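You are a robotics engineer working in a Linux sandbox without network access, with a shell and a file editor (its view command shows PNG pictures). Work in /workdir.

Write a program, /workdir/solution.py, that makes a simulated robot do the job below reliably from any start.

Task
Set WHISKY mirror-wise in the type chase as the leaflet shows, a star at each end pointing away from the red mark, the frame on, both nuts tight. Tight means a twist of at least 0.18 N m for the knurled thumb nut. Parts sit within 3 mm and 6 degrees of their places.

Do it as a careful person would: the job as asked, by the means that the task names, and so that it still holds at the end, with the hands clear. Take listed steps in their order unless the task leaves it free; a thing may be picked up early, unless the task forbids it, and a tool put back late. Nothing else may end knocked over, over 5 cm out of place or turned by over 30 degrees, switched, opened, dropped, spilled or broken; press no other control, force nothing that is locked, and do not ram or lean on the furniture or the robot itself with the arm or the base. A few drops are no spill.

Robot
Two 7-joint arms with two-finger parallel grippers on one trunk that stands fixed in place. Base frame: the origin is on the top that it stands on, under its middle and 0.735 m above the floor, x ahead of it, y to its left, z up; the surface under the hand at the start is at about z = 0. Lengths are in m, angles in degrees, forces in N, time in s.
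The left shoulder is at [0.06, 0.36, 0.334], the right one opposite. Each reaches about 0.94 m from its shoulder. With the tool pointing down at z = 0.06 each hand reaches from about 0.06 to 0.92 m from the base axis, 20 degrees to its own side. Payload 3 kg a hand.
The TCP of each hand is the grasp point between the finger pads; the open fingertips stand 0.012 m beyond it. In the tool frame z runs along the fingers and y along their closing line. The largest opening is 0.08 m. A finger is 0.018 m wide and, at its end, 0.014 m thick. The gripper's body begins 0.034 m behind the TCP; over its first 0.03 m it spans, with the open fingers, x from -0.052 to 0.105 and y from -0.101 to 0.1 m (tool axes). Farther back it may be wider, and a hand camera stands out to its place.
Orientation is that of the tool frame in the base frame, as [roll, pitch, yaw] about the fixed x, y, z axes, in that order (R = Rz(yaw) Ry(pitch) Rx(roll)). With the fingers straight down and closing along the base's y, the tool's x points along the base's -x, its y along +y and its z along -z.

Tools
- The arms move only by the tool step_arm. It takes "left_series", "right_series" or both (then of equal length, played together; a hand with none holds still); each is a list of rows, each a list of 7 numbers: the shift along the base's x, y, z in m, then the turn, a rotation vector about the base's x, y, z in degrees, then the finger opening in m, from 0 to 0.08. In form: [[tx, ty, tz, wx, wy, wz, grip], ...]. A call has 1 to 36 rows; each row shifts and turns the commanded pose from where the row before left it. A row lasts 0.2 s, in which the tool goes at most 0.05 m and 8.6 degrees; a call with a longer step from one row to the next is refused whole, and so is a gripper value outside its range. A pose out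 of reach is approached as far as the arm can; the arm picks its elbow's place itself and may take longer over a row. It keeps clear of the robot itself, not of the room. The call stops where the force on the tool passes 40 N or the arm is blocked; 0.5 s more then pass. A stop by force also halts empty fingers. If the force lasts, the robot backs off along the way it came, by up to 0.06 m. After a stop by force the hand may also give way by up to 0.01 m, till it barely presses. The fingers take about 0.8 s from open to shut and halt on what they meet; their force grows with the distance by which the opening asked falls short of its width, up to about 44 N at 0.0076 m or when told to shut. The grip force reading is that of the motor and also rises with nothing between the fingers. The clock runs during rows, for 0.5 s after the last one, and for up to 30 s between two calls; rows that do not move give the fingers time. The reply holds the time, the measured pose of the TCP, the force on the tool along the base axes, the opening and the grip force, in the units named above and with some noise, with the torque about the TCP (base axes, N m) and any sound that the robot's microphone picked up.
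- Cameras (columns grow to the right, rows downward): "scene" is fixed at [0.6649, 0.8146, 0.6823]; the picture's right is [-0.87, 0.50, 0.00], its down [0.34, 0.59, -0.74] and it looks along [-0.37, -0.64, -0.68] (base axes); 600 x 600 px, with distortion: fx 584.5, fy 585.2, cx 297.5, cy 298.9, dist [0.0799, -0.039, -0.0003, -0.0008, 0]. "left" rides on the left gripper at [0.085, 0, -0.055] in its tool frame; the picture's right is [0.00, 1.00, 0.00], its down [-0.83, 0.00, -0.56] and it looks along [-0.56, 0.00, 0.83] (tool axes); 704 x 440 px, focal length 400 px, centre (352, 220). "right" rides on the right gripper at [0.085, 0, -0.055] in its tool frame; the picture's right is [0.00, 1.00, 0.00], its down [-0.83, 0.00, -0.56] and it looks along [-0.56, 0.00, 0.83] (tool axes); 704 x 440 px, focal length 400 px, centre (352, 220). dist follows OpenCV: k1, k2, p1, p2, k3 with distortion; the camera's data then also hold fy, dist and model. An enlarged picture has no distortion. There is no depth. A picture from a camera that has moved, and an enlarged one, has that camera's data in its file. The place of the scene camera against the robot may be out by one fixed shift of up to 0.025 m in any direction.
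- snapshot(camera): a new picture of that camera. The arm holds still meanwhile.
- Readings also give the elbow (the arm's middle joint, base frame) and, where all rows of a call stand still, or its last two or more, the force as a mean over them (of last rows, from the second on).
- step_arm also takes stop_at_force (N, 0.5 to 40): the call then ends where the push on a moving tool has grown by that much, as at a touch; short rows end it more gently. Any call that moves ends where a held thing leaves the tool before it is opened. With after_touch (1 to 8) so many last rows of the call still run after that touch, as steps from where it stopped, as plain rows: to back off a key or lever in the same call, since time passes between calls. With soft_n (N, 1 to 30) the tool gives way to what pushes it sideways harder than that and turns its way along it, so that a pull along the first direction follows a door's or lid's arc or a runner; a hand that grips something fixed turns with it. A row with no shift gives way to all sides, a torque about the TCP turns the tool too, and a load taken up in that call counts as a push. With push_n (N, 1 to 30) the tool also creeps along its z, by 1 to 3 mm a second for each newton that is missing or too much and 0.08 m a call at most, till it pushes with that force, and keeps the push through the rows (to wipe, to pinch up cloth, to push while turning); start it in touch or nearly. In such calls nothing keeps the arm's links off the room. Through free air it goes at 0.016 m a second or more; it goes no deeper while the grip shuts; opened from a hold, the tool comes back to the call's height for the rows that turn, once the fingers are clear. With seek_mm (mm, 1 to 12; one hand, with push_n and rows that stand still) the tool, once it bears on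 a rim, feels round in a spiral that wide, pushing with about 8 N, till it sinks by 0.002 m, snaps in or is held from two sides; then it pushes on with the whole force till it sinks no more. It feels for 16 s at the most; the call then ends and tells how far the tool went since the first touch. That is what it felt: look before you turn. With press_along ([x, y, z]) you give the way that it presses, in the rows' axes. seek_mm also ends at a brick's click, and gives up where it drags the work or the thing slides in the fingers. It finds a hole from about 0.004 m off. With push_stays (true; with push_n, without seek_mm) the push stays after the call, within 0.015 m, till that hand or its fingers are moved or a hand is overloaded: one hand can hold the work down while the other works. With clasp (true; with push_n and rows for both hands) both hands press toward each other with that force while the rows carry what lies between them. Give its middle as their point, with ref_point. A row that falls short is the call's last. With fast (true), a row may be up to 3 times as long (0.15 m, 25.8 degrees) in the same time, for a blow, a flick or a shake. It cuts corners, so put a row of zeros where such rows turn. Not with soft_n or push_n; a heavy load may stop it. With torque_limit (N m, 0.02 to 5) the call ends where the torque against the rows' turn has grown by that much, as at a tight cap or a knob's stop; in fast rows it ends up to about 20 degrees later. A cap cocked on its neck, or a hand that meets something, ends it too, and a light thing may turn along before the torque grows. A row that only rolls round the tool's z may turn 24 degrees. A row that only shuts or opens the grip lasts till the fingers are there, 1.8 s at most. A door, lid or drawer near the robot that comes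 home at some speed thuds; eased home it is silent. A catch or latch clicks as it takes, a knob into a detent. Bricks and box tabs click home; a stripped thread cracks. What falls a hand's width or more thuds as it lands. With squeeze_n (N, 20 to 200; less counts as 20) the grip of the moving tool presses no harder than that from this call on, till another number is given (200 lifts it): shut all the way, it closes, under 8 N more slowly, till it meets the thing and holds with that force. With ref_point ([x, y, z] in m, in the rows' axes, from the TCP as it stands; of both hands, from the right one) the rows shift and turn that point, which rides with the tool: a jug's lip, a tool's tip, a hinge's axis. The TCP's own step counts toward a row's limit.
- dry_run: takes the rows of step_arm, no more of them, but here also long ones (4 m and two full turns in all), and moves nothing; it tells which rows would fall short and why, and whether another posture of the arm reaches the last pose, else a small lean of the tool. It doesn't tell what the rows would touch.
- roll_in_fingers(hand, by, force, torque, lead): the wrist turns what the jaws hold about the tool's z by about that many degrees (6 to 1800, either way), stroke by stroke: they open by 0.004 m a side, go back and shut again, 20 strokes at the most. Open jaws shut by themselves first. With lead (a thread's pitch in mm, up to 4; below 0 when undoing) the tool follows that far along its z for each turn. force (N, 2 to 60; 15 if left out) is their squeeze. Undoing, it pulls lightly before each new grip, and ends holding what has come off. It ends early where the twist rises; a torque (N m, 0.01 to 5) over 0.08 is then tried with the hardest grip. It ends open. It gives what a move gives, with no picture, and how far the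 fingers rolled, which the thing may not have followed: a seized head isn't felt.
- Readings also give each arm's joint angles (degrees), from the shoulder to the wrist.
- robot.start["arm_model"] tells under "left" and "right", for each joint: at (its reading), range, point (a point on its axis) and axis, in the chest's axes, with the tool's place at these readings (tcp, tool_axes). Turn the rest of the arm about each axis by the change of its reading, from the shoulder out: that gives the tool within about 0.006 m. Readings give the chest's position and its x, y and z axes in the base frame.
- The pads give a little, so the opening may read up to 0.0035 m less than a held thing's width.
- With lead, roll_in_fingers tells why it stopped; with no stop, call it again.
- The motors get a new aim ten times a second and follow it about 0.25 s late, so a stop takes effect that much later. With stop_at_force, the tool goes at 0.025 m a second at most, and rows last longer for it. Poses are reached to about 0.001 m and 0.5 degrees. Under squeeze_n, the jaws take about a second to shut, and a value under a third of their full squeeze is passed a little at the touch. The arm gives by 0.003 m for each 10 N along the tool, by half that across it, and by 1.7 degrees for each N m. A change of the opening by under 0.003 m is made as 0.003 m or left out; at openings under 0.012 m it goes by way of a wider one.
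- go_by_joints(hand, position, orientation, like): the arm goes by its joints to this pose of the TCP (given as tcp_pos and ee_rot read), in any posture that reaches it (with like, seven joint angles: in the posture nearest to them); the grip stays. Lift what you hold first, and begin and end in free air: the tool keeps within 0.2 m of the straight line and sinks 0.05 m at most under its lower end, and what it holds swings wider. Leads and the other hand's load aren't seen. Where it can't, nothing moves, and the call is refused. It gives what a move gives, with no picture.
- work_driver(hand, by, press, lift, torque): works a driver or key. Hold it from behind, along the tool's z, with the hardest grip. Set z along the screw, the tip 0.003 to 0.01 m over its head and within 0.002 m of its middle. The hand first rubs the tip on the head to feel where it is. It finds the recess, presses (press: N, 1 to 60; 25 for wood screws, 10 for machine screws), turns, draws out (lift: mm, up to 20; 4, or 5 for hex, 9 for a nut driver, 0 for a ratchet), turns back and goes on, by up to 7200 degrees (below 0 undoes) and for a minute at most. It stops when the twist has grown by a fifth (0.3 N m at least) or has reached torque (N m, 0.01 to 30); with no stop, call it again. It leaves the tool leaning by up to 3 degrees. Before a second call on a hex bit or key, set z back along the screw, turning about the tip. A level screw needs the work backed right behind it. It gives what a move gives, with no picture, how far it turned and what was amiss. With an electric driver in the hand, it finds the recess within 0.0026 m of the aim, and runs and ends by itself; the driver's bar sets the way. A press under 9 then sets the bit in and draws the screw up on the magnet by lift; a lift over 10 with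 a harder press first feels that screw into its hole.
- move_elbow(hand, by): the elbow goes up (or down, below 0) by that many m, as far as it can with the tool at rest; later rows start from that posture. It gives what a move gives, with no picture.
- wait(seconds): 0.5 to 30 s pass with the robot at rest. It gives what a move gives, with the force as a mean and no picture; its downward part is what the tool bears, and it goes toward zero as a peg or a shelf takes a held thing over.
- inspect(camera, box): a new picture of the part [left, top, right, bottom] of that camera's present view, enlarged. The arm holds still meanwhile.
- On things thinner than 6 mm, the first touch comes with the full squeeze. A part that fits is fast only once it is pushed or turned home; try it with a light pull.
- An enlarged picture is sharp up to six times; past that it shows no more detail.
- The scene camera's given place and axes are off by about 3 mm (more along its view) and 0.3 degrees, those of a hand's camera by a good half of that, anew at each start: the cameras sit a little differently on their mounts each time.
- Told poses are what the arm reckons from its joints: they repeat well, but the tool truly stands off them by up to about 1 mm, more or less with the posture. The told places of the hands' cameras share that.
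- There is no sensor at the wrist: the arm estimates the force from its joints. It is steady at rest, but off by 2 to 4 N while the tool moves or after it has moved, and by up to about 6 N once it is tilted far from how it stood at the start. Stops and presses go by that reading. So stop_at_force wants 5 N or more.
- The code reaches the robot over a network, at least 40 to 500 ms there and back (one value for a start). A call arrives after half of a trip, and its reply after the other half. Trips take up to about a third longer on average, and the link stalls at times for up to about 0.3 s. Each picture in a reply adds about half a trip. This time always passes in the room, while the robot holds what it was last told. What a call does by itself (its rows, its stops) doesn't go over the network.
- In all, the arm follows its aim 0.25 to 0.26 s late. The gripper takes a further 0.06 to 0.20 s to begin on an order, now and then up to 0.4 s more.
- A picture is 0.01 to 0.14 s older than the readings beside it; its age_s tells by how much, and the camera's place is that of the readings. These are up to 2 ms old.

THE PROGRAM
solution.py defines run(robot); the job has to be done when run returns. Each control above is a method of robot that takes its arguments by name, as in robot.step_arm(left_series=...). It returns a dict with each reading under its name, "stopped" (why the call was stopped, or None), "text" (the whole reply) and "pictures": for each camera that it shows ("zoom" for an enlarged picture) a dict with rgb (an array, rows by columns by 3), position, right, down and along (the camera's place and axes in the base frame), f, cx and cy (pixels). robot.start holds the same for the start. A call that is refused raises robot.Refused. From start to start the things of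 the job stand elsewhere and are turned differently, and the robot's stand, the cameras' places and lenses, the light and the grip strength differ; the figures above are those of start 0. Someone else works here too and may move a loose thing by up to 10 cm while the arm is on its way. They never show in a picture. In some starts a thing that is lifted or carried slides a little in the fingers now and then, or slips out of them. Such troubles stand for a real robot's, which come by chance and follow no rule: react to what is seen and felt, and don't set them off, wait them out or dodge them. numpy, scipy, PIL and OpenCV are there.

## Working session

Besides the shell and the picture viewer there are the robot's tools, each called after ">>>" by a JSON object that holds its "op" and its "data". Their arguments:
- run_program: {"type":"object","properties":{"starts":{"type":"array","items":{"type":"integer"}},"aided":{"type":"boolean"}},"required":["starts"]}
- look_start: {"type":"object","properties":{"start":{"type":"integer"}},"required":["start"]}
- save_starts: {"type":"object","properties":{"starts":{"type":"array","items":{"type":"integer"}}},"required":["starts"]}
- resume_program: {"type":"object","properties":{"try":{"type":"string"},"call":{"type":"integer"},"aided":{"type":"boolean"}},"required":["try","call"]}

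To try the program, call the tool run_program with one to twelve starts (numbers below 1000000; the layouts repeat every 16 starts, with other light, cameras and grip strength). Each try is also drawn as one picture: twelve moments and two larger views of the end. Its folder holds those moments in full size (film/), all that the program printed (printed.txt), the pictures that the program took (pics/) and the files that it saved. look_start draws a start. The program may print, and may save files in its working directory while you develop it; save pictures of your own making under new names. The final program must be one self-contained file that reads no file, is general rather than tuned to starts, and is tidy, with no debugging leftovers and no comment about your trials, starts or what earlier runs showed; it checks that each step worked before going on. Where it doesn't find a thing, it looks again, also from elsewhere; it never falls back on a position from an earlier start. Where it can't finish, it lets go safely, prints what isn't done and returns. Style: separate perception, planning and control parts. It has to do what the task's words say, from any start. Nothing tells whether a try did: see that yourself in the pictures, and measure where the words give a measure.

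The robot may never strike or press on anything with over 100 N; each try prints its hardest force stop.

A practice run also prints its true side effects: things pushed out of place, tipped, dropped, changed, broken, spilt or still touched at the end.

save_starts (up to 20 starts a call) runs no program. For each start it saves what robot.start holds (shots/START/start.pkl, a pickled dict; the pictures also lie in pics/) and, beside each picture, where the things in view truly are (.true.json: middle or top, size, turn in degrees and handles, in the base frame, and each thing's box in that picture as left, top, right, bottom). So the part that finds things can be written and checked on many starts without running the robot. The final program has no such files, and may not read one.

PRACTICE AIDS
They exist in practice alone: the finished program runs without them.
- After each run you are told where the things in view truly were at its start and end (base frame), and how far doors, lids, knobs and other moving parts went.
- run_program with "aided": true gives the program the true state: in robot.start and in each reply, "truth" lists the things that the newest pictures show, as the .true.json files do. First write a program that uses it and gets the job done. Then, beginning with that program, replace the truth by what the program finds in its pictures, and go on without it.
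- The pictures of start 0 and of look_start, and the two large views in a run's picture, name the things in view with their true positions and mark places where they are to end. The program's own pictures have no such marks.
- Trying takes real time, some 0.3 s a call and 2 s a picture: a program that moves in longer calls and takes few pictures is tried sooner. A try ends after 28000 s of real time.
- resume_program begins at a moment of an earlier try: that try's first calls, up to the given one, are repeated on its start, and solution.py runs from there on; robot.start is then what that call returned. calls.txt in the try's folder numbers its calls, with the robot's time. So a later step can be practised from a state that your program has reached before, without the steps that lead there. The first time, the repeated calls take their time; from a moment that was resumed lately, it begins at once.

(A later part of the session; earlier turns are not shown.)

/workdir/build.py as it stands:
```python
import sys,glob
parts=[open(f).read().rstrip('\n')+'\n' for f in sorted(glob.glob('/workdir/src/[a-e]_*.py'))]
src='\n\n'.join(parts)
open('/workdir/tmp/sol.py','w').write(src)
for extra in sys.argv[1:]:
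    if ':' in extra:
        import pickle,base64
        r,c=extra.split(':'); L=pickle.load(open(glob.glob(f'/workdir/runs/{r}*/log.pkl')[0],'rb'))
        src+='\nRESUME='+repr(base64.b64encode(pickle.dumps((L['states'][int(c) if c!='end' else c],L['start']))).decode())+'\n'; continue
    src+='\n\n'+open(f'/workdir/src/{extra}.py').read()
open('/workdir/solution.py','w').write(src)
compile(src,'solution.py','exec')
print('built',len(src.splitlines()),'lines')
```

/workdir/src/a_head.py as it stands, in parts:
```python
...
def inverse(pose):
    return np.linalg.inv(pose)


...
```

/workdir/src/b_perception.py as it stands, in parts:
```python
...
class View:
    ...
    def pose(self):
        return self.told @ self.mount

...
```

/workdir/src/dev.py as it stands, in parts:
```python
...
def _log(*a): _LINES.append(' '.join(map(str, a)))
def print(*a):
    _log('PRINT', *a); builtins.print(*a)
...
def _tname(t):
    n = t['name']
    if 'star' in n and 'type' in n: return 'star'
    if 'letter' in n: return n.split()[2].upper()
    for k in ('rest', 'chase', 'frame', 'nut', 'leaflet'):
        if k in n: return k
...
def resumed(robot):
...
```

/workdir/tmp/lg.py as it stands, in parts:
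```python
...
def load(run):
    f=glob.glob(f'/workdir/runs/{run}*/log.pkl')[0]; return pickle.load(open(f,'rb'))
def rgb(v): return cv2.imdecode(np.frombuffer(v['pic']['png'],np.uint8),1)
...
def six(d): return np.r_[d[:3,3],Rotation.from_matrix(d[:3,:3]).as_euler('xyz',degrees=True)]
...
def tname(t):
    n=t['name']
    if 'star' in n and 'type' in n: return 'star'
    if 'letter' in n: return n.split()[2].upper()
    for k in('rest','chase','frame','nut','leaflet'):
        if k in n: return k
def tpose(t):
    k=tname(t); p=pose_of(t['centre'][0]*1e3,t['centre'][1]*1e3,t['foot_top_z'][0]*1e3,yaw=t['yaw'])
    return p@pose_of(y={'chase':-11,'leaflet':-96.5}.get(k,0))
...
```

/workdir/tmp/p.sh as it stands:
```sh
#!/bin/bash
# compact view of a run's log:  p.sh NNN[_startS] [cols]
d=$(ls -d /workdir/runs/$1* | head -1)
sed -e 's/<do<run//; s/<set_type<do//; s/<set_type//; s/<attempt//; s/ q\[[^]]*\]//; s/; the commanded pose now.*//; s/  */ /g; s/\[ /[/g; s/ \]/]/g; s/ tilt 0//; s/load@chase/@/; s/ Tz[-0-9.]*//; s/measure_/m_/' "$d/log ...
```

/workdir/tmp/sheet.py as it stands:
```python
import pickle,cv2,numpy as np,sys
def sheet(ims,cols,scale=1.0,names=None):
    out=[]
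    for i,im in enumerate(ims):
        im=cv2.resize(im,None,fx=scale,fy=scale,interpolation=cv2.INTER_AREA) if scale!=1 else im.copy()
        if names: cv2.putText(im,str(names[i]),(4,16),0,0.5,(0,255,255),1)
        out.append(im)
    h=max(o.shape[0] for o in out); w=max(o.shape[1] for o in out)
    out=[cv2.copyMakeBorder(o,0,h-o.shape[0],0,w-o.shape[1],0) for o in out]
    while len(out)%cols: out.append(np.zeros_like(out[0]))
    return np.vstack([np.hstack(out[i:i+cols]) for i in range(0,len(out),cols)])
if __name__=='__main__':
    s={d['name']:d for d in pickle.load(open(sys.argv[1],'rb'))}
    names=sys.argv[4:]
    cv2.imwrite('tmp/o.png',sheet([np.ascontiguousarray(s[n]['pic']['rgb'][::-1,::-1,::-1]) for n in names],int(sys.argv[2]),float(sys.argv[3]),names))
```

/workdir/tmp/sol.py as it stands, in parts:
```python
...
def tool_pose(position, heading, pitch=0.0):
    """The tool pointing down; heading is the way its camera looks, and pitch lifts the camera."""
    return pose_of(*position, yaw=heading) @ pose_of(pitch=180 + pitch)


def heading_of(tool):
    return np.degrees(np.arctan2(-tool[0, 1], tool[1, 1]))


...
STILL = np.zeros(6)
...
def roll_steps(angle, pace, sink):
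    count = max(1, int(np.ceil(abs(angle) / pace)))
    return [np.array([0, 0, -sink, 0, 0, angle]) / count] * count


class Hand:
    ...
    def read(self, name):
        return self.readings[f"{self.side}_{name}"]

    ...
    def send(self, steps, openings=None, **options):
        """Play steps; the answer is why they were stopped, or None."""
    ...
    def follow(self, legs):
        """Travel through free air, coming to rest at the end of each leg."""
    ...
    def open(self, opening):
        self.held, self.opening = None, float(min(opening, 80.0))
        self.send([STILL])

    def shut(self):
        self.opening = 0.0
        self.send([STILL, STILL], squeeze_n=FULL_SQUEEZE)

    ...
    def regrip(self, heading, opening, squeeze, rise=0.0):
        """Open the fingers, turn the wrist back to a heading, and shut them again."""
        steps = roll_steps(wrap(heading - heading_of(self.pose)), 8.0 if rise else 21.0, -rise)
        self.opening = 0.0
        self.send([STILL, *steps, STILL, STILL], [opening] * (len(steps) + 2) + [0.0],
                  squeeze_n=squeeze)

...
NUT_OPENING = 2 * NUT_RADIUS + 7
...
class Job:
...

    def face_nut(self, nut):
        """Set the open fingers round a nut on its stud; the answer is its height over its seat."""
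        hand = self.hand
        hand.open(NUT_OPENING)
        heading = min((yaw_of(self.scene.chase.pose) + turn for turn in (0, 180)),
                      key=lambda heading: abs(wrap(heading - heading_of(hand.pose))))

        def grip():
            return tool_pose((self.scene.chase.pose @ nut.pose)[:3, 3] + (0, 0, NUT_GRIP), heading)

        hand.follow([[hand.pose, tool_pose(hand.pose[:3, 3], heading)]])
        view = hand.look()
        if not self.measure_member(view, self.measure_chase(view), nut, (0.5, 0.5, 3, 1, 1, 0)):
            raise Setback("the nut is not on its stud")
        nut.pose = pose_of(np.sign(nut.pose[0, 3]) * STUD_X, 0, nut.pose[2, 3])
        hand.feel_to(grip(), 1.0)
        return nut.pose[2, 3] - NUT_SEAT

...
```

```bash
cd /workdir && cd tmp && python3 - <<'EOF'
from lg import *
for run in ('029_start6','029_start10','029_start11','029_start13'):
    L=load(run); out=[]
    for v in L['views']:
        if 'face_nut' in v['who']:
            ts=[t for t in v['truth'] if tname(t)=='nut']
            t=min(ts,key=lambda t:np.hypot(t['centre'][0]*1e3-v['tool'][0,3],t['centre'][1]*1e3-v['tool'][1,3]))
            f=[f for f in L['fits'] if f['kind']=='nut' and f['views']==[L['views'].index(v) if False else [i for i,w in enumerate(L['views']) if w is v][0]]]
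            ch=[g for g in L['fits'] if g['kind']=='chase' and g['views']==f[0]['views']]
            out.append(f"#{v['call']}:{t['yaw']:.0f}/{(inverse(ch[0]['out'])@f[0]['out'])[2,3]:.2f}")
    print(run,' '.join(out))
EOF
cd ..; sed -n 544,552p runs/029_start6/calls.txt; grep "^#54[4-9]\|^#55[01]" runs/029_start6/log.txt | cut -c1-200
```

```text
029_start6 #297:47/37.26 #311:6/36.05 #325:-35/34.99 #339:-75/33.80 #353:-116/32.69 #367:-156/31.63 #381:-65/30.91 #389:-66/30.95 #395:-67/30.95 #403:-68/30.95 #419:-73/30.96 #443:-121/37.17 #457:-162/36.03 #471:156/34.91 #485:116/33.75 #499:76/32.67 #513:39/31.64 #527:-81/31.32 #539:-80/31.35 #547:-80/31.34 #567:-80/31.29
029_start10 #285:101/37.03 #299:60/35.96 #313:20/34.83 #327:-20/33.71 #341:-60/32.57 #355:-100/31.46 #367:-1/30.80 #387:-9/30.82
029_start11 #344:-128/36.99 #358:-173/35.78 #372:146/34.66 #386:105/33.56 #400:57/32.46 #414:18/31.35 #426:125/30.75 #438:122/30.86 #497:19/37.04 #511:-23/35.79 #525:-62/34.68 #539:-101/33.62 #553:-141/32.52 #567:180/31.45 #579:58/31.14 #589:58/31.12 #599:58/31.11 #619:58/31.07
029_start13 #328:21/37.01 #342:-20/35.93 #356:-61/34.71 #370:-101/33.65 #384:-140/32.53 #398:178/31.46 #410:-80/30.71 #426:-86/30.74 #451:48/36.91 #465:8/35.73 #479:-33/34.64 #493:-72/33.62 #507:-113/32.48 #521:-151/31.44 #533:91/31.03 #541:89/31.13 #551:88/31.10 #561:88/31.13 #581:88/31.13
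544 1069.9 s step_arm
545 1071.1 s step_arm
546 1072.8 s step_arm
547 1073.0 s snapshot
548 1074.5 s step_arm
549 1076.6 s step_arm
550 1081.5 s step_arm
551 1084.7 s step_arm
552 1090.0 s step_arm
#544 1070s l twist<tighten_nut<attempt n11 [532.  365.8  46.6] h53.0 p-0.3 F[0.4, -0.8, -1.6] Tz0.15 w25.8 q[12, 22, -11, 141, 13, 17, 43]  stopped in row 5 (left hand): the torque grew by the amount 
#545 1071s l open<face_nut<tighten_nut n1 [532.  365.8  46.6] h53.0 p-0.3 F[0.3, -1.3, -1.7] Tz0.05 w33.4 q[12, 22, -11, 141, 13, 17, 43]  
#546 1073s l follow<face_nut<tighten_nut n5 [531.8 365.8  46.7] h41.6 p-0.1 F[0.2, -1.2, -1.2] Tz0.02 w33.4 q[10, 22, -8, 141, 11, 17, 33]  
#547 view 79 look<face_nut<tighten_nut f400
#548 1074s l feel_to<face_nut<tighten_nut n3 [532.2 365.8  46.8] h41.7 p0.2 F[-0.4, -0.9, -0.6] Tz0.02 w33.4 q[10, 22, -9, 141, 10, 18, 33]  
#549 1077s l regrip<tighten_nut<attempt n5 [532.  365.9  46.9] h81.3 p-0.1 F[-1.3, -1.8, -1.2] Tz0.09 w25.8 q[19, 23, -16, 141, 20, 18, 66]  
#550 1082s l twist<tighten_nut<attempt n17 [531.9 366.   46.5] h1.3 p0.1 F[-1.3, 0.4, -0.2] Tz-0.03 w25.8 q[0, 22, -1, 141, 1, 17, 0]  
#551 1085s l regrip<tighten_nut<attempt n7 [531.9 366.7  47. ] h81.3 p0.1 F[-1.9, -0.8, -0.7] Tz0.06 w25.8 q[18, 23, -16, 141, 20, 18, 66]  
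```

```bash
cd /workdir && cat > src/x1.py <<'EOF'
def experiment(robot):
    job=resumed(robot); hand=job.hand
    def yaw():
        rep=robot.snapshot(camera='left'); ts=[t for t in rep['truth'] if _tname(t)=='nut']
        return min(ts,key=lambda t:np.hypot(t['centre'][0]*1e3-hand.pose[0,3],t['centre'][1]*1e3-hand.pose[1,3]))['yaw']
    _log('RES yaw',yaw()); start=heading_of(hand.pose)+40
    for sq in (25,200):
        hand.regrip(start,NUT_OPENING,sq); _log('RES grip',hand.read('gripper_force'),hand.width,hand.read('torque'))
        for k in range(8):
            hand.send(roll_steps(-5,5,0)); _log('RES',round(heading_of(hand.pose),1),hand.read('torque')[2],hand.read('gripper_force'),round(hand.width,2))
        _log('RES yaw',yaw())
    hand.open(NUT_OPENING)
    for kw in (dict(by=30,force=44,torque=0.2,lead=1),dict(by=30,force=15,torque=0.3,lead=1),dict(by=60,force=60,torque=0.6)):
        rep=robot.roll_in_fingers(hand='left',**kw); hand.readings.update(rep)
        _log('RES',kw,rep['text'][:500].replace('\n',' | '),heading_of(hand.pose),[k for k in rep if not k.startswith(('left','right'))]); _log('RES yaw',yaw())
EOF
python3 build.py dev 029_start6:548 x1
```

```text
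built 1770 lines
```

>>> {"op": "resume_program", "data": {"try": "029_start6", "call": 548, "aided": true}}

```text
start 6: the program ran to its end; ended at 1127 s after 29 calls; force stops 0; side effects: stamp star1 is still touched; picture: runs/030_start6/film.png
truly, at the start (base frame, m): steel type chase middle [0.457, 0.282, 0.022], turned -138.0 degrees; brass star type middle [0.305, 0.339, 0.019], turned 31.0 degrees; brass letter y type middle [0.3, 0.264, 0.019], turned 141.0 degrees; brass letter k type middle [0.625, 0.471, 0.019], turned 145.0 degrees; brass letter s type middle [0.359, 0.316, 0.019], turned -166.0 degrees; brass letter i type middle [0.367, 0.428, 0.019], turned -67.0 degrees; brass letter h type middle [0.296, 0.183, 0.019], turned 139.0 degrees; brass letter w type middle [0.289, 0.405, 0.019], turned 75.0 degrees; brass star type middle [0.429, 0.517, 0.019], turned 117.0 degrees; orange clamp frame middle [0.592, 0.281, 0.018], turned -135.0 degrees; knurled thumb nut middle [0.451, 0.148, 0.007], turned 136.0 degrees; knurled thumb nut middle [0.332, 0.081, 0.007], turned 119.0 degrees; strap stamp leaflet middle [0.637, 0.097, 0.133], turned -133.0 degrees; frame rest middle [0.592, 0.281, 0.007], turned -135.0 degrees; small carton of snaps middle [0.432, -0.289, 0.029], turned -138.0 degrees
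truly, at the end (base frame, m): steel type chase middle [0.448, 0.285, 0.022], turned -136.0 degrees; brass star type middle [0.387, 0.24, 0.029], turned -136.0 degrees; brass letter y type middle [0.478, 0.33, 0.029], turned -136.0 degrees; brass letter k type middle [0.463, 0.315, 0.029], turned -136.0 degrees; brass letter s type middle [0.449, 0.302, 0.029], turned 44.0 degrees; brass letter i type middle [0.439, 0.291, 0.029], turned 44.0 degrees; brass letter h type middle [0.425, 0.277, 0.029], turned -136.0 degrees; brass letter w type middle [0.405, 0.259, 0.029], turned -136.0 degrees; brass star type middle [0.494, 0.345, 0.03], turned -137.0 degrees; orange clamp frame middle [0.441, 0.292, 0.026], turned -136.0 degrees; knurled thumb nut middle [0.36, 0.214, 0.037], turned -70.0 degrees; knurled thumb nut middle [0.522, 0.372, 0.037], turned -68.0 degrees; frame rest middle [0.592, 0.281, 0.007], turned -135.0 degrees; strap stamp leaflet middle [0.637, 0.097, 0.133], turned -133.0 degrees
```

```bash
cd /workdir && grep "RES\|PRINT" runs/030_start6/log.txt | cut -c1-900; cat runs/030_start6/calls.txt | tail -8
```

```text
RES yaw -80.0
RES grip 25.9 25.5 [0.34, 0.06, -0.04]
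RES 77.2 0.02 25.4 25.8
RES 72.1 0.06 26.3 26.2
RES 66.9 0.0 26.1 26.2
RES 61.9 -0.06 26.3 25.8
RES 56.9 -0.02 25.7 25.5
RES 52.4 0.33 26.1 25.8
RES 47.3 0.33 25.8 25.8
RES 42.0 0.13 26.0 26.2
RES yaw -80.0
RES grip 25.4 25.8 [0.27, -0.1, 0.02]
RES 76.8 0.17 25.8 25.8
RES 71.9 0.13 26.1 26.2
RES 66.4 0.19 26.5 26.2
RES 61.8 0.07 25.9 25.8
RES 56.6 0.06 26.6 25.5
RES 52.1 0.37 26.3 25.8
RES 47.0 0.4 26.1 25.8
RES 41.8 0.31 25.6 26.2
RES yaw -80.0
RES {'by': 30, 'force': 44, 'torque': 0.2, 'lead': 1} clock: 1110.5 | left_tcp_pos: [0.5322, 0.3658, 0.0462] | left_ee_rot: [-180.0, -0.1, -155.3] | left_force: [-1.0, -0.4, 0.0] | left_mean force: [-0.93, -0.49, 0.05] | left_torque: [0.33, -0.12, -0.03] | left_width: 0.0407 | left_gripper_force: 0.0 | left_joint angles: [5.8, 21.9, -5.3, 141.3, 7.0, 17.1, 18.9] | left_elbow: [0.254, 0.3478, 0.5972] | right_tcp_pos: [0.3594, -0.2206, 0.4811] | right_ee_rot: [179.8, -0.1, -154.8] | right_force: [1.4, 0.0, 1.2] | right_mean force: [1.36, -0.07, 1.27] | right_torque: [-0.18, 0.0 24.7 ['stopped', 'text', 'clock', 'chest position', 'chest axes', 'fingers rolled', 'strokes', 'truth', 'pictures']
RES yaw -80.0
RES {'by': 30, 'force': 15, 'torque': 0.3, 'lead': 1} clock: 1117.1 | left_tcp_pos: [0.5322, 0.3659, 0.046] | left_ee_rot: [180.0, -0.1, 174.6] | left_force: [-1.5, -1.1, 0.8] | left_mean force: [-1.5, -1.14, 0.72] | left_torque: [0.33, -0.19, 0.09] | left_width: 0.0407 | left_gripper_force: 0.2 | left_joint angles: [-0.9, 21.8, 0.2, 141.3, -0.4, 17.0, -5.8] | left_elbow: [0.2541, 0.363, 0.597] | right_tcp_pos: [0.3593, -0.2206, 0.4811] | right_ee_rot: [179.8, -0.1, -154.8] | right_force: [1.5, -0.1, 1.2] | right_mean force: [1.37, -0.12, 1.24] | right_torque: [-0.18, 0.07, 0 -5.400000000000003 ['stopped', 'text', 'clock', 'chest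 position', 'chest axes', 'fingers rolled', 'strokes', 'truth', 'pictures']
RES yaw -80.0
RES {'by': 60, 'force': 60, 'torque': 0.6} clock: 1126.1 | left_tcp_pos: [0.5401, 0.3574, 0.0468] | left_ee_rot: [179.7, 0.0, 114.7] | left_force: [7.9, 2.9, -1.2] | left_mean force: [5.66, -0.84, -0.68] | left_torque: [0.31, -0.11, 0.03] | left_width: 0.0388 | left_gripper_force: 0.0 | left_joint angles: [-13.4, 23.0, 11.3, 139.7, -14.9, 18.0, -54.1] | left_elbow: [0.2562, 0.3899, 0.5928] | right_tcp_pos: [0.3594, -0.2206, 0.4811] | right_ee_rot: [179.8, -0.1, -154.8] | right_force: [1.3, 0.0, 1.2] | right_mean force: [1.34, -0.07, 1.29] | right_torque: [-0.17, 0. -65.29999999999998 ['stopped', 'text', 'clock', 'chest position', 'chest axes', 'fingers rolled', 'strokes', 'truth', 'pictures']
RES yaw -68.0
570 1096.3 s snapshot
571 1097.5 s step_arm
572 1110.5 s roll_in_fingers
573 1110.8 s snapshot
574 1117.1 s roll_in_fingers
575 1117.3 s snapshot
576 1126.1 s roll_in_fingers
577 1126.4 s snapshot
```

```bash
cd /workdir && cat > src/x1.py <<'EOF'
def experiment(robot):
    job=resumed(robot); hand=job.hand
    def yaw():
        rep=robot.snapshot(camera='left'); ts=[t for t in rep['truth'] if _tname(t)=='nut']
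        return min(ts,key=lambda t:np.hypot(t['centre'][0]*1e3-hand.pose[0,3],t['centre'][1]*1e3-hand.pose[1,3]))['yaw']
    _log('RES yaw',yaw()); start=heading_of(hand.pose)+40
    hand.shut(); _log('RES shut',hand.read('gripper_force'),hand.width)
    hand.send([STILL]*5); _log('RES shut',hand.read('gripper_force'),hand.width)
    hand.open(NUT_OPENING); hand.opening=0.; hand.send([STILL]*5,squeeze_n=100.); _log('RES shut100',hand.read('gripper_force'),hand.width)
    hand.open(NUT_OPENING); hand.opening=0.; hand.send([STILL]*5,squeeze_n=20.); _log('RES shut20',hand.read('gripper_force'),hand.width)
    hand.send([STILL]*5,squeeze_n=200.); _log('RES lifted',hand.read('gripper_force'),hand.width)
    for kw in (dict(by=70,force=44,torque=0.2,lead=1),dict(by=70,force=15,torque=0.3,lead=1),dict(by=70,force=60,torque=0.6,lead=1)):
        hand.open(NUT_OPENING); hand.follow([[hand.pose,tool_pose(hand.pose[:3,3],start)]])
        rep=robot.roll_in_fingers(hand='left',**kw); hand.readings.update(rep)
        _log('RES',kw,[l for l in rep['text'].split('\n') if not l.startswith(('left_','right_','chest'))],heading_of(hand.pose),rep['stopped']); _log('RES yaw',yaw())
EOF
python3 build.py dev 029_start6:548 x1
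```

```text
built 1770 lines
```

>>> {"op": "resume_program", "data": {"try": "029_start6", "call": 548, "aided": true}}

```text
start 6: the program ran to its end; ended at 1129 s after 21 calls; force stops 0; side effects: none; picture: runs/031_start6/film.png
truly, at the start (base frame, m): steel type chase middle [0.457, 0.282, 0.022], turned -138.0 degrees; brass star type middle [0.305, 0.339, 0.019], turned 31.0 degrees; brass letter y type middle [0.3, 0.264, 0.019], turned 141.0 degrees; brass letter k type middle [0.625, 0.471, 0.019], turned 145.0 degrees; brass letter s type middle [0.359, 0.316, 0.019], turned -166.0 degrees; brass letter i type middle [0.367, 0.428, 0.019], turned -67.0 degrees; brass letter h type middle [0.296, 0.183, 0.019], turned 139.0 degrees; brass letter w type middle [0.289, 0.405, 0.019], turned 75.0 degrees; brass star type middle [0.429, 0.517, 0.019], turned 117.0 degrees; orange clamp frame middle [0.592, 0.281, 0.018], turned -135.0 degrees; knurled thumb nut middle [0.451, 0.148, 0.007], turned 136.0 degrees; knurled thumb nut middle [0.332, 0.081, 0.007], turned 119.0 degrees; strap stamp leaflet middle [0.637, 0.097, 0.133], turned -133.0 degrees; frame rest middle [0.592, 0.281, 0.007], turned -135.0 degrees; small carton of snaps middle [0.432, -0.289, 0.029], turned -138.0 degrees
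truly, at the end (base frame, m): steel type chase middle [0.455, 0.283, 0.022], turned -138.0 degrees; brass star type middle [0.391, 0.241, 0.029], turned -138.0 degrees; brass letter y type middle [0.487, 0.326, 0.029], turned -138.0 degrees; brass letter k type middle [0.471, 0.312, 0.029], turned -138.0 degrees; brass letter s type middle [0.456, 0.299, 0.029], turned 42.0 degrees; brass letter i type middle [0.445, 0.289, 0.029], turned 42.0 degrees; brass letter h type middle [0.431, 0.276, 0.029], turned -138.0 degrees; brass letter w type middle [0.411, 0.258, 0.029], turned -138.0 degrees; brass star type middle [0.504, 0.341, 0.029], turned -138.0 degrees; orange clamp frame middle [0.448, 0.29, 0.026], turned -138.0 degrees; knurled thumb nut middle [0.363, 0.216, 0.037], turned -72.0 degrees; knurled thumb nut middle [0.532, 0.366, 0.037], turned -80.0 degrees; frame rest middle [0.592, 0.281, 0.007], turned -135.0 degrees; strap stamp leaflet middle [0.637, 0.097, 0.133], turned -133.0 degrees
```

```bash
cd /workdir && grep "RES\|PRINT" runs/031_start6/log.txt | cut -c1-900
```

```text
RES yaw -80.0
RES shut 26.6 26.200000000000003
RES shut 25.6 26.200000000000003
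RES shut100 26.3 26.200000000000003
RES shut20 17.8 26.200000000000003
RES lifted 25.7 26.200000000000003
RES {'by': 70, 'force': 44, 'torque': 0.2, 'lead': 1} ['clock: 1103.9', 'fingers rolled: 1.0', 'strokes: 2', 'stopped: the twist at the wrist rose to the torque asked for'] 80.89982546698621 the twist at the wrist rose to the torque asked for
RES yaw -80.0
RES {'by': 70, 'force': 15, 'torque': 0.3, 'lead': 1} ['clock: 1115.8', 'fingers rolled: 70.0', 'strokes: 2'] 11.80000000000001 None
RES yaw -80.0
RES {'by': 70, 'force': 60, 'torque': 0.6, 'lead': 1} ['clock: 1128.8', 'fingers rolled: 70.0', 'strokes: 2'] 11.900000000000007 None
RES yaw -80.0
```

```bash
cd /workdir; tmp/p.sh 029_start12 190 | grep -A48 -m1 "#43[0-9].*take<" | head -75
```

```text
(no output)
```

```bash
cd /workdir && tmp/p.sh 029_start8 190 | grep -B14 -m1 "PRINT"; echo ======; tmp/p.sh 029_start9 330 | tail -32 | head -16; echo =====;  tmp/p.sh 029_start7 330 | grep -A26 -m1 "PRINT" | grep -v "seen [^H]"
```

```text
 fit47 chase m_chase<aim move [0.14 -0.12 -0.47 0. -0. -0.06] support [0.7 0.51 0.66 0.52 0.6 0.45] truth -1.0 0.2 -0.5 yaw -0.4
#189 307s l feel_to n3 [326.1 171.2 55.3] h43.8 p0.5 F[-0.3, -0.3, -0.8] w19.5 @ [2.23 0.09 24.02 -0.3 -0.11 0.17] 
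#190 308s l feel_to n10 [326.3 171. 52.3] h43.7 p0.5 F[-0.2, -0.3, -1.8] w19.5 @ [2.23 0.42 21.02 -0.2 -0.11 0.07] stopped in row 5 (left hand): the force on the tool changed by as much as w
#191 310s l lift n2 [326.2 171.4 56.4] h43.8 p0.4 F[-1.0, 0.1, -2.3] w19.5 @ [1.97 0.34 25.11 0.3 -0.01 0.18] 
#192 311s l feel_to n5 [325.3 170.1 55.5] h43.3 p0.5 F[0.0, 0.6, -1.8] w19.5 @ [3.57 0.29 24.22 -0.3 -0.11 -0.33] 
 fit48 I m_load<aim move [1.26 -0.16 0.62 0. -1.29 0.] support [0.65 0.55 0.61 0.57 0.67 0.19] truth -1.5 0.1 1.8 yaw 0.3
 fit49 chase m_chase<aim move [-0.24 0.06 -0.38 0. -0. -0.02] support [0.75 0.52 0.73 0.53 0.76 0.47] truth -1.3 0.3 -0.4 yaw -0.4
#194 313s l feel_to n5 [326.6 172.8 55.2] h43.8 p-0.6 F[0.7, -0.4, -0.5] w19.5 @ [1.68 -0.77 24.43 -0. -0.3 0.2] 
#195 316s l feel_to n11 [327.5 172.7 43.2] h43.8 p-1.0 F[0.0, 0.1, 0.2] w19.5 @ [0.88 -0.13 12.4 -0.1 0.1 0.2] 
#196 318s l feel_to n8 [327.5 172.7 43.2] h43.7 p-1.0 F[0.0, 0.4, 0.6] w19.5 @ [0.88 -0.14 12.4 -0.1 0.1 0.1] stopped in row 3 (left hand): the force on the tool changed by as much as was as
#197 319s l open<let_go n1 [327.5 172.7 43.1] h43.8 p-1.0 F[-0.3, 0.2, 0.6] w33.6 
#198 321s l lift<let_go n6 [328.1 173. 98.9] h43.8 p-1.0 F[-0.3, 0.6, 0.1] w33.6 
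 fit50 chase m_chase<let_go move [0.26 -0.14 -0.44 0. 0. 0.13] support [0.73 0.61 0.69 0.58 0.76 0.7] truth -1.0 0.1 -0.4 yaw -0.3
 fit51 I m_member<let_go move [1.22 0.76 0. -0. 0. 0.55] support [0.23 0.26 0.18 0.23 0.27 0.05] truth -5.2 -0.5 -0.4 yaw 0.3
PRINT Setback: the I does not sit in its place.
======
#53 DRY 14 right hand would fall short: row 2, 3, 4, 5, 6, 7, 8, 9, 10, 11, 12, 13, 14 (row 2: the arm would meet the robot's body; short by 0.005 m and 11.0 degrees; another posture of the arm reaches the last pose)
#54 DRY 14 right hand would fall short: row 2, 3, 4, 5, 6, 7, 8, 9, 10, 11, 12, 13, 14 (row 2: the arm would meet the robot's body; short by 0.0 m and 32.0 degrees; another posture of the arm reaches the last pose)
#55 DRY 14 right hand would fall short: row 9, 10, 11, 12, 13, 14 (row 9: the arm would meet the other arm; short by 0.0 m and 20.0 degrees; another posture of the arm reaches the last pose)
#56 DRY 14 right hand would fall short: row 3, 4, 5, 6, 7, 8, 9, 10, 11, 12, 13, 14 (row 3: the arm would meet the other arm; short by 0.006 m and 14.0 degrees; another posture of the arm reaches the last pose)
PRINT Setback: the right hand has no free way.
#57 DRY 14 right hand would fall short: row 2, 3, 4, 5, 6, 7, 8, 9, 10, 11, 12, 13, 14 (row 2: the arm would meet the robot's body; short by 0.005 m and 11.0 degrees; another posture of the arm reaches the last pose)
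#58 DRY 14 right hand would fall short: row 2, 3, 4, 5, 6, 7, 8, 9, 10, 11, 12, 13, 14 (row 2: the arm would meet the robot's body; short by 0.0 m and 32.0 degrees; another posture of the arm reaches the last pose)
#59 DRY 14 right hand would fall short: row 9, 10, 11, 12, 13, 14 (row 9: the arm would meet the other arm; short by 0.0 m and 20.0 degrees; another posture of the arm reaches the last pose)
#60 DRY 14 right hand would fall short: row 3, 4, 5, 6, 7, 8, 9, 10, 11, 12, 13, 14 (row 3: the arm would meet the other arm; short by 0.006 m and 14.0 degrees; another posture of the arm reaches the last pose)
PRINT Setback: the right hand has no free way.
#61 DRY 14 right hand would fall short: row 2, 3, 4, 5, 6, 7, 8, 9, 10, 11, 12, 13, 14 (row 2: the arm would meet the robot's body; short by 0.005 m and 11.0 degrees; another posture of the arm reaches the last pose)
#62 DRY 14 right hand would fall short: row 2, 3, 4, 5, 6, 7, 8, 9, 10, 11, 12, 13, 14 (row 2: the arm would meet the robot's body; short by 0.0 m and 32.0 degrees; another posture of the arm reaches the last pose)
#63 DRY 14 right hand would fall short: row 9, 10, 11, 12, 13, 14 (row 9: the arm would meet the other arm; short by 0.0 m and 20.0 degrees; another posture of the arm reaches the last pose)
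#64 DRY 14 right hand would fall short: row 3, 4, 5, 6, 7, 8, 9, 10, 11, 12, 13, 14 (row 3: the arm would meet the other arm; short by 0.006 m and 14.0 degrees; another posture of the arm reaches the last pose)
PRINT Setback: the right hand has no free way.
#65 DRY 14 right hand would fall short: row 2, 3, 4, 5, 6, 7, 8, 9, 10, 11, 12, 13, 14 (row 2: the arm would meet the robot's body; short by 0.005 m and 11.0 degrees; another posture of the arm reaches the last pose)
=====
PRINT Setback: the H is not where it was.
#96 156s r follow<go_by<travel n21 [358.9 -220.4 480.5] h24.8 p-0.0 F[1.1, -1.2, 0.1] w37.6 
#98 160s l follow<go_by<travel n18 [440.2 209.8 394.9] h-45.1 p0.3 F[0.2, 2.3, 0.6] w80.1 
#101 163s l follow<go_by<travel n8 [287.5 122.1 357.9] h-44.8 p33.7 F[-1.0, 2.8, 0.0] w80.1 
#107 169s l follow<go_by<travel n8 [408.3 241. 356.] h-45.3 p34.1 F[-2.8, 1.8, -0.6] w80.1 
#113 174s l follow<go_by<travel n8 [527.7 362.7 357.2] h-44.9 p33.9 F[-2.9, 0.9, 0.0] w80.1 
 fit22 chase confirm<survey<recover move [-0.32 0.62 0. -0. -0. 0.02] support [0.55 0.69 0.53 0.67 0.46 0.71] truth -0.7 0.3 0.0 yaw -0.4
 fit23 frame find_frame<survey<recover move [-2.16 -1.09 0. 0. -0. -1.25] support [0.73 0.63 0.67 0.59 0.68 0.6] truth 0.2 0.8 0.0 yaw -0.2
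 fit24 frame find_frame<survey<recover move [-1.97 -5.7 0. -0. -0. -1.26] support [0.3 0.42 0.37 0.42 0.33 0.42] truth -0.1 5.4 -14.0 yaw -0.3
 seen H 1.72 [171. 279.58 -0. -0. -0. 43.22] truth -0.4 -0.4 -0.0 yaw 0.2
PRINT Setback: no H was found that a hand can take.
#119 182s l follow<go_by<travel n8 [440.2 209.9 394.7] h-44.8 p0.0 F[-1.8, 1.9, 1.0] w80.1 
#122 185s l follow<go_by<travel n8 [288.4 122. 357.4] h-45.0 p34.0 F[-0.7, 2.5, -0.8] w80.1 
#128 191s l follow<go_by<travel n8 [407.6 241.9 357.1] h-44.9 p34.0 F[-2.9, 0.9, -1.1] w80.1 
#134 196s l follow<go_by<travel n8 [528.6 361.5 356.8] h-44.9 p34.0 F[-2.3, 1.6, -0.1] w80.1 
 fit25 chase confirm<survey<recover move [-0.34 -0.05 -0. -0. -0. 0.02] support [0.6 0.7 0.61 0.68 0.54 0.71] truth -1.0 0.3 0.0 yaw -0.4
 fit26 frame find_frame<survey<recover move [-2.58 0.02 0. 0. -0. -1.32] support [0.86 0.7 0.74 0.68 0.77 0.67] truth 0.1 0.7 0.0 yaw -0.3
```

```bash
cd /workdir && tmp/p.sh 029_start12 175 | grep -B36 -A3 -m1 "PRINT" | grep -v "m_chase" | cut -c1-175; tmp/p.sh 029_start12 175 | grep -B4 "PRINT" | sed -n 7,17p; echo ====; tmp/p.sh 029_start9 260 | grep -B14 -m1 PRINT | grep -v seen
```

```text
#379 705s l follow<go_by<travel n38 [342.3 25.4 100.2] h149.9 p0.0 F[-0.1, 1.2, -0.7] w45.5 
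 fit102 nut m_loose<take<take_any move [-0.42 -2.8 -0. -0. 0. -0.] support [0.57 0.53 0.59 0.31 0.3 0.] truth -0.4 -0.8 -0.0 yaw -0.0
#381 707s l follow<take<take_any n4 [344.9 27.2 70.2] h149.9 p0.0 F[-1.6, -0.4, 0.7] w45.5 
#382 710s l feel_to<take<take_any n13 [345.1 27.4 15.6] h150.3 p-0.1 F[-0.6, -0.2, 0.2] w45.5 
#383 712s l shut<take<take_any n2 [345.1 27.8 15.6] h150.3 p0.1 F[-0.6, 0.0, 0.9] w26.0 
#384 714s l lift<take<take_any n8 [345.1 28.1 99.4] h150.3 p0.1 F[-1.3, 0.4, -2.0] w26.0 @ [180.77 139.5 83.6 0.2 0.1 -74.75] 
#386 717s l follow<go_by<travel n13 [453.9 334.2 101.4] h-135.2 p-0.3 F[-0.4, -0.3, -2.3] w26.0 @ [-112.69 0.16 85.6 -0.1 -0.3 -0.25] 
 fit103 nut m_load<aim<put_on_nut move [-0.6 -0.37 0.46 -0. -0.13 -0.] support [0.81 0.81 0.85 0.51 0.57 0.] truth -0.6 -0.6 0.1 yaw -0.2 tilt 1
#388 720s l feel_to<put_on_nut n8 [456.7 335.6 74.1] h-134.7 p0.4 F[-1.5, 0.4, 0.7] w26.0 @ [-112.85 0.52 58.77 -0.2 0.27 0.26] 
 fit105 nut m_load<aim<put_on_nut move [0.23 0. 0. -0. -0.18 0.] support [0.78 0.82 0.83 0.51 0.54 0.] truth -0.7 0.4 0.8 yaw -0.7 tilt 1
#390 722s l feel_to<put_on_nut n6 [456.8 337.3 59.1] h-135.1 p0.3 F[0.5, -0.6, 0.3] w26.0 @ [-112.61 -0.67 43.76 0.3 -0.01 -0.1] 
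#391 723s l settle<put_on_nut n5 [457.8 337.1 59.8] h-135.0 p0.3 F[-0.2, -0.5, -1.7] w26.0 @ [-113.18 0.15 44.47 0.2 -0.01 -0.] 
#392 724s l feel_to<put_on_nut n13 [457.8 337.4 58.7] h-135.0 p0.3 F[-0.6, -1.0, -0.5] w26.0 @ [-113.39 -0.06 43.37 0.2 -0.01 -0.] stopped in row 4 (left hand): the force on t
#393 732s l seek<put_on_nut n3 [453.5 333.4 52.] h-135.0 p0.4 F[0.2, 1.3, 1.0] w26.0 @ [-107.55 -0.24 36.67 0.3 0.09 -0.] stopped in row 3 (left hand): it sank and bears again
 fit107 nut m_load<put_on_nut move [0.66 0.23 0.07 -0. -0.34 0.] support [0.83 0.83 0.87 0.52 0.58 0.] truth -0.5 0.0 0.7 yaw 1.0
#395 734s l lift<put_on_nut n4 [453.1 333.8 74.3] h-135.0 p0.3 F[-1.2, 0.7, -1.0] w26.0 @ [-106.86 -0.58 59.04 0.3 -0.35 -0.] 
 fit108 nut m_load<aim<put_on_nut move [-0.03 -0.04 -2.39 -0. 0.35 -0.] support [0.82 0.79 0.86 0.51 0.56 0.] truth -0.4 -0.6 0.6 yaw 1.0
#397 736s l feel_to<put_on_nut n6 [456.1 337.6 60.7] h-134.5 p0.3 F[-1.4, 0.6, 1.2] w26.0 @ [-113.26 0.62 43.05 0.3 -0. 0.18] 
#398 738s l settle<put_on_nut n5 [455.8 337.4 60.8] h-134.6 p0.6 F[-1.7, -1.0, 0.1] w26.0 @ [-113. 0.42 43.15 -0.1 0.3 0.08] 
#399 739s l settle<put_on_nut n5 [455.9 337.5 60.8] h-134.6 p0.7 F[-1.9, -0.7, 0.0] w26.0 @ [-113.18 0.42 43.15 -0.1 0.4 0.08] 
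#400 741s l settle<put_on_nut n5 [455.9 337.6 60.7] h-134.9 p0.2 F[-0.3, -0.5, 0.2] w26.0 @ [-113.09 0.35 43.05 -0.1 -0.1 -0.22] 
#401 742s l feel_to<put_on_nut n13 [455.9 337.6 60.7] h-134.9 p0.2 F[-1.0, -0.3, 0.5] w26.0 @ [-113.09 0.35 43.05 -0.1 -0.1 -0.22] stopped in row 3 (left hand): the force on t
#402 748s l seek<put_on_nut n3 [452.6 334.5 54.3] h-134.9 p0.2 F[0.5, -0.6, 1.3] w26.0 @ [-108.57 0.15 36.65 -0.2 -0.1 -0.22] stopped in row 3 (left hand): it sank and bears a
 fit110 nut m_load<put_on_nut move [0.06 0.06 0.38 0. -0.13 -0.] support [0.85 0.8 0.88 0.53 0.6 0.] truth -0.5 -0.1 1.0 yaw 0.1
#404 750s l lift<put_on_nut n4 [452.4 334.7 74.3] h-134.9 p0.2 F[-0.9, -0.4, -1.4] w25.7 @ [-108.52 -0.07 57.03 -0.2 -0.23 -0.21] 
 fit111 nut m_load<aim<put_on_nut move [-0.37 -0.04 -2.81 0. 0.09 0.] support [0.81 0.82 0.84 0.52 0.57 0.] truth -0.2 0.3 0.2 yaw 0.1
#406 752s l feel_to<put_on_nut n5 [456.1 338.3 65.] h-134.5 p0.2 F[-1.0, 0.3, 0.3] w25.7 @ [-112.88 0.27 44.92 -0.1 -0.14 0.01] 
#407 753s l settle<put_on_nut n5 [456.1 338.4 65.] h-134.5 p0.2 F[-1.1, 0.2, 0.2] w25.7 @ [-112.95 0.2 44.92 -0.1 -0.14 0.01] 
#408 755s l feel_to<put_on_nut n14 [456.3 338.9 63.2] h-134.5 p0.5 F[-0.9, -0.2, 0.6] w25.7 @ [-113.55 0.1 43.12 0.2 0.16 0.01] stopped in row 5 (left hand): the force on the 
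#409 761s l seek<put_on_nut n3 [452.4 335.6 57.] h-134.5 p0.6 F[0.6, 0.4, -0.6] w25.7 @ [-108.5 -0.37 36.92 0.2 0.26 0.01] stopped in row 3 (left hand): it sank and bears agai
 fit113 nut m_load<put_on_nut move [1.1 0.09 -0.25 -0. -0.54 0.] support [0.86 0.76 0.9 0.51 0.6 0.] truth -0.5 0.6 0.7 yaw -4.5
#411 762s l lift<put_on_nut n4 [451.8 335.4 78.8] h-134.5 p0.5 F[-0.9, 0.2, -2.4] w25.5 @ [-106.8 -0.56 58.47 0.2 -0.38 0.01] 
PRINT Setback: the nut does not go over the stud.
#412 764s l lift<set_down<recover n4 [451.7 335.8 100.1] h-134.5 p0.5 F[-0.3, -0.2, -1.8] w25.5 @ [-107.01 -0.91 79.77 0.2 -0.38 0.01] 
#414 768s l follow<go_by<travel n15 [181.9 58.4 100.3] h156.8 p0.8 F[0.2, 0.3, -0.6] w25.5 @ [279.36 0.4 79.96 0.3 -0.08 -68.7] 
 fit114 nut m_load<set_down<recover move [0.09 -0.44 -1.18 -0. -0.17 -0.] support [0.78 0.8 0.8 0.5 0.54 0.] truth -0.2 -0.2 0.8 yaw -7.2 tilt 1
 seen leaflet 0.93 [569.39 141.83 -0. 0. 0. -132.37] truth -3.8 -0.6 -0.0 yaw -0.4
 seen nut 0.81 [180.33 59.03 0. -0. 0. -0.] truth -0.3 -0.1 0.0 yaw -14.0
#445 809s l follow<go_by<travel n19 [180.2 58.7 100.4] h-30.0 p0.1 F[-0.2, 0.9, -0.3] w45.0 
 fit116 nut m_loose<take<take_any move [-0.03 0.36 0. -0. -0. -0.] support [0.73 0.43 0.72 0.25 0.44 0.] truth -0.4 -0.5 0.0 yaw -14.0
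PRINT Setback: the nut is not where it was.
--
 seen leaflet 0.93 [569.39 141.83 -0. 0. 0. -132.37] truth -3.8 -0.6 -0.0 yaw -0.4
 seen nut 0.77 [180.26 58.92 0. -0. 0. -0.] truth -0.3 0.0 0.0 yaw -14.0
#469 835s l follow<go_by<travel n19 [179.9 59.3 100.9] h-30.0 p0.2 F[-0.2, -0.2, -0.1] w45.0 
 fit118 nut m_loose<take<take_any move [-0.31 0.46 0. -0. -0. -0.] support [0.7 0.37 0.69 0.21 0.43 0.] truth -0.1 -0.5 0.0 yaw -14.0
PRINT Setback: the nut is not where it was.
====
#38 DRY 15 right hand would fall short: row 6, 7, 8, 9, 10, 11, 12, 13, 14, 15 (row 6: the arm would meet the robot's body; short by 0.036 m and 0.0 degrees; another posture of the arm reaches the last pose)
#39 DRY 15 right hand would fall short: row 11, 12, 13, 14, 15 (row 11: the arm would meet the other arm; short by 0.02 m and 5.0 degrees; another posture of the arm reaches the last pose)
#40 DRY 15 right hand would fall short: row 10, 11, 12, 13, 14, 15 (row 10: the arm would meet the robot's body; short by 0.015 m and 3.0 degrees; another posture of the arm reaches the last pose)
#42 48s r follow<go_by<travel n15 [120.6 191.1 100.2] h-119.8 p15.1 F[-1.6, 1.2, 0.4] w41.0 
 fit5 star m_loose<take<take_any move [0.62 0.05 0. -0. 0. -0.23] support [0.87 0.73 0.69 0.69 0.84 0.36] truth 1.2 1.0 0.0 yaw -0.2
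#44 50s r follow<take<take_any n4 [122.5 190.5 70.5] h-120.3 p15.1 F[-1.7, 2.1, 0.2] w41.0 
#45 52s r feel_to<take<take_any n10 [122.8 189.4 31.8] h-120.3 p15.1 F[-2.1, 2.2, 0.9] w41.0 
#46 54s r settle<take<take_any n5 [122.5 189.3 32.2] h-120.2 p14.8 F[-0.7, 1.6, -0.9] w41.0 
#47 55s r shut<take<take_any n2 [122.4 189.2 32.] h-120.3 p14.8 F[-0.9, 1.3, -0.8] w22.8 
#48 57s r lift<take<take_any n7 [123.1 188.8 99.4] h-120.3 p14.7 F[-0.2, 1.7, -0.6] w22.8 @ [167.24 -154.5 67.4 0.3 0.29 -74.95] 
#49 DRY 14 right hand would fall short: row 2, 3, 4, 5, 6, 7, 8, 9, 10, 11, 12, 13, 14 (row 2: the arm would meet the robot's body; short by 0.005 m and 11.0 degrees; another posture of the arm reaches the last pose)
#50 DRY 14 right hand would fall short: row 2, 3, 4, 5, 6, 7, 8, 9, 10, 11, 12, 13, 14 (row 2: the arm would meet the robot's body; short by 0.0 m and 32.0 degrees; another posture of the arm reaches the last pose)
#51 DRY 14 right hand would fall short: row 9, 10, 11, 12, 13, 14 (row 9: the arm would meet the other arm; short by 0.0 m and 20.0 degrees; another posture of the arm reaches the last pose)
#52 DRY 14 right hand would fall short: row 3, 4, 5, 6, 7, 8, 9, 10, 11, 12, 13, 14 (row 3: the arm would meet the other arm; short by 0.006 m and 14.0 degrees; another posture of the arm reaches the last pose)
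PRINT Setback: the right hand has no free way.
```

```bash
cd /workdir && tmp/p.sh 029_start8 175 | grep -B24 -m1 "fit47" | cut -c1-175 | tail -14; grep DROPTRUTH -A1 runs/029_start11/log.txt | cut -c1-250
```

```text
#177 288s l settle n5 [327.1 171.7 54.7] h43.8 p-0.6 F[-0.7, -0.4, -1.4] w19.5 @ [1.7 0.34 23.84 -0. -0.05 0.1] 
#178 291s l feel_to n10 [327.2 172.2 43.1] h43.8 p-0.6 F[-0.6, -0.2, 1.5] w19.5 @ [1.28 0.05 12.24 -0. -0.05 0.1] stopped in row 10 (left hand): the force on the tool changed 
#179 293s l lift n3 [327.2 172.3 55.4] h43.8 p-0.6 F[-0.9, 0.0, -1.1] w19.5 @ [1.21 -0.02 24.54 -0. -0.05 0.1] 
#180 294s l feel_to n6 [325.9 170.4 54.9] h43.8 p-0.6 F[0.3, 1.0, -1.3] w19.5 @ [3.46 0.45 24.04 -0. -0.05 0.1] 
 fit44 I m_load<aim move [-0.28 0.13 -0.22 -0. 0.15 -0.] support [0.64 0.5 0.6 0.55 0.66 0.17] truth -1.2 -0.3 1.8 yaw -0.2 tilt 1
 fit45 chase m_chase<aim move [-0.05 0.14 -0.72 0. -0. -0.02] support [0.71 0.51 0.72 0.51 0.75 0.43] truth -1.2 0.3 -0.7 yaw -0.3
#182 296s l feel_to n4 [326.4 172.3 55.4] h43.8 p-0.6 F[-0.6, 0.3, -2.0] w19.5 @ [1.56 -0.59 24.32 -0. 0.09 0.11] 
#183 298s l settle n5 [326.2 172.4 54.4] h43.8 p-0.6 F[-0.7, 0.2, -1.2] w19.5 @ [1.64 -0.8 23.32 -0. 0.09 0.11] 
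#184 300s l settle n5 [326.8 171.8 55.3] h43.8 p-0.6 F[-0.7, 0.5, -1.3] w19.5 @ [1.62 0.05 24.22 -0. 0.09 0.11] 
#185 302s l feel_to n11 [326.8 171.7 51.9] h43.8 p-0.6 F[0.1, 1.1, -0.2] w19.5 @ [1.69 0.06 20.82 -0.1 0.09 0.12] stopped in row 4 (left hand): the force on the tool changed b
#186 303s l lift n2 [327. 171.7 56.8] h43.3 p-0.6 F[0.7, 0.5, -1.6] w19.5 @ [1.55 0.21 25.72 -0. 0.09 -0.39] 
#187 305s l feel_to n7 [325.4 170.7 54.8] h43.8 p-0.6 F[0.3, -0.6, -1.4] w19.5 @ [3.39 -0.13 23.72 -0. 0.09 0.11] 
 fit46 I m_load<aim move [-0.77 0.14 -0.29 -0. 0.89 -0.] support [0.66 0.52 0.62 0.56 0.68 0.18] truth -0.6 0.1 1.4 yaw -0.2 tilt 1
 fit47 chase m_chase<aim move [0.14 -0.12 -0.47 0. -0. -0.06] support [0.7 0.51 0.66 0.52 0.6 0.45] truth -1.0 0.2 -0.5 yaw -0.4
DROPTRUTH [('nut', [325, -30, 7], 0)]
#453 826s l lift<take<take_any n8 [326.4 -34.9  90.4] h-0.2 p0.1 F[-1.4, 0.3, -2.5] Tz0.23 w0.0 q[11, 21, 41, 140, -31, 27, 78]  !
```

```bash
cd /workdir; cd tmp && python3 - <<'EOF'
from lg import *
L=load('029_start12')
ids=[i for i,v in enumerate(L['views']) if 386<v['call']<412]
for i in ids:
    v=L['views'][i]; c=[t for t in v['truth'] if tname(t)=='chase'][0]; n=min([t for t in v['truth'] if tname(t)=='nut'],key=lambda t:np.hypot(t['centre'][0]*1e3-v['tool'][0,3],t['centre'][1]*1e3-v['tool'][1,3]))
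    print(i,v['call'],v['who'],c['centre'],c['yaw'],n['centre'],n['tilt'],six(inverse(tpose(c))@tpose(n))[:3])
ims=[np.ascontiguousarray(rgb(L['views'][i])[::-1,::-1,::-1][0:300,150:550]) for i in ids[1:5]]
cv2.imwrite('o.png',sheet(ims,2,1.2,[str(i) for i in ids[1:5]]))
EOF
grep "^#393\|^#402" ../runs/029_start12/log.txt | cut -c150-500
```

```text
60 387 look<aim<put_on_nut [0.381, 0.245, 0.022] -135.0 [0.454, 0.334, 0.092] 1 [-114.55   -0.31   86.  ]
61 389 look<aim<put_on_nut [0.381, 0.245, 0.022] -135.0 [0.456, 0.336, 0.065] 1 [-117.38   -0.31   58.  ]
62 394 look<put_on_nut<attempt [0.381, 0.245, 0.022] -135.0 [0.453, 0.333, 0.043] 0 [-113.14   -0.31   36.  ]
63 396 look<aim<put_on_nut [0.381, 0.245, 0.022] -135.0 [0.453, 0.333, 0.063] 0 [-113.14   -0.31   56.  ]
64 403 look<put_on_nut<attempt [0.381, 0.246, 0.022] -134.0 [0.452, 0.334, 0.043] 0 [-112.62    0.94   36.  ]
65 405 look<aim<put_on_nut [0.38, 0.246, 0.022] -134.0 [0.452, 0.335, 0.06] 0 [-114.04    0.97   54.  ]
66 410 look<put_on_nut<attempt [0.38, 0.246, 0.022] -134.0 [0.451, 0.335, 0.043] 0 [-113.34    0.25   36.  ]
-107.55   -0.24   36.67    0.3     0.09   -0.  ] stopped in row 3 (left hand): it sank and bears again, or is held from two sides; the commanded pose is now the measured one
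[-108.57    0.15   36.65   -0.2    -0.1    -0.22] stopped in row 3 (left hand): it sank and bears again, or is held from two sides; the commanded pose is now the measured one
```

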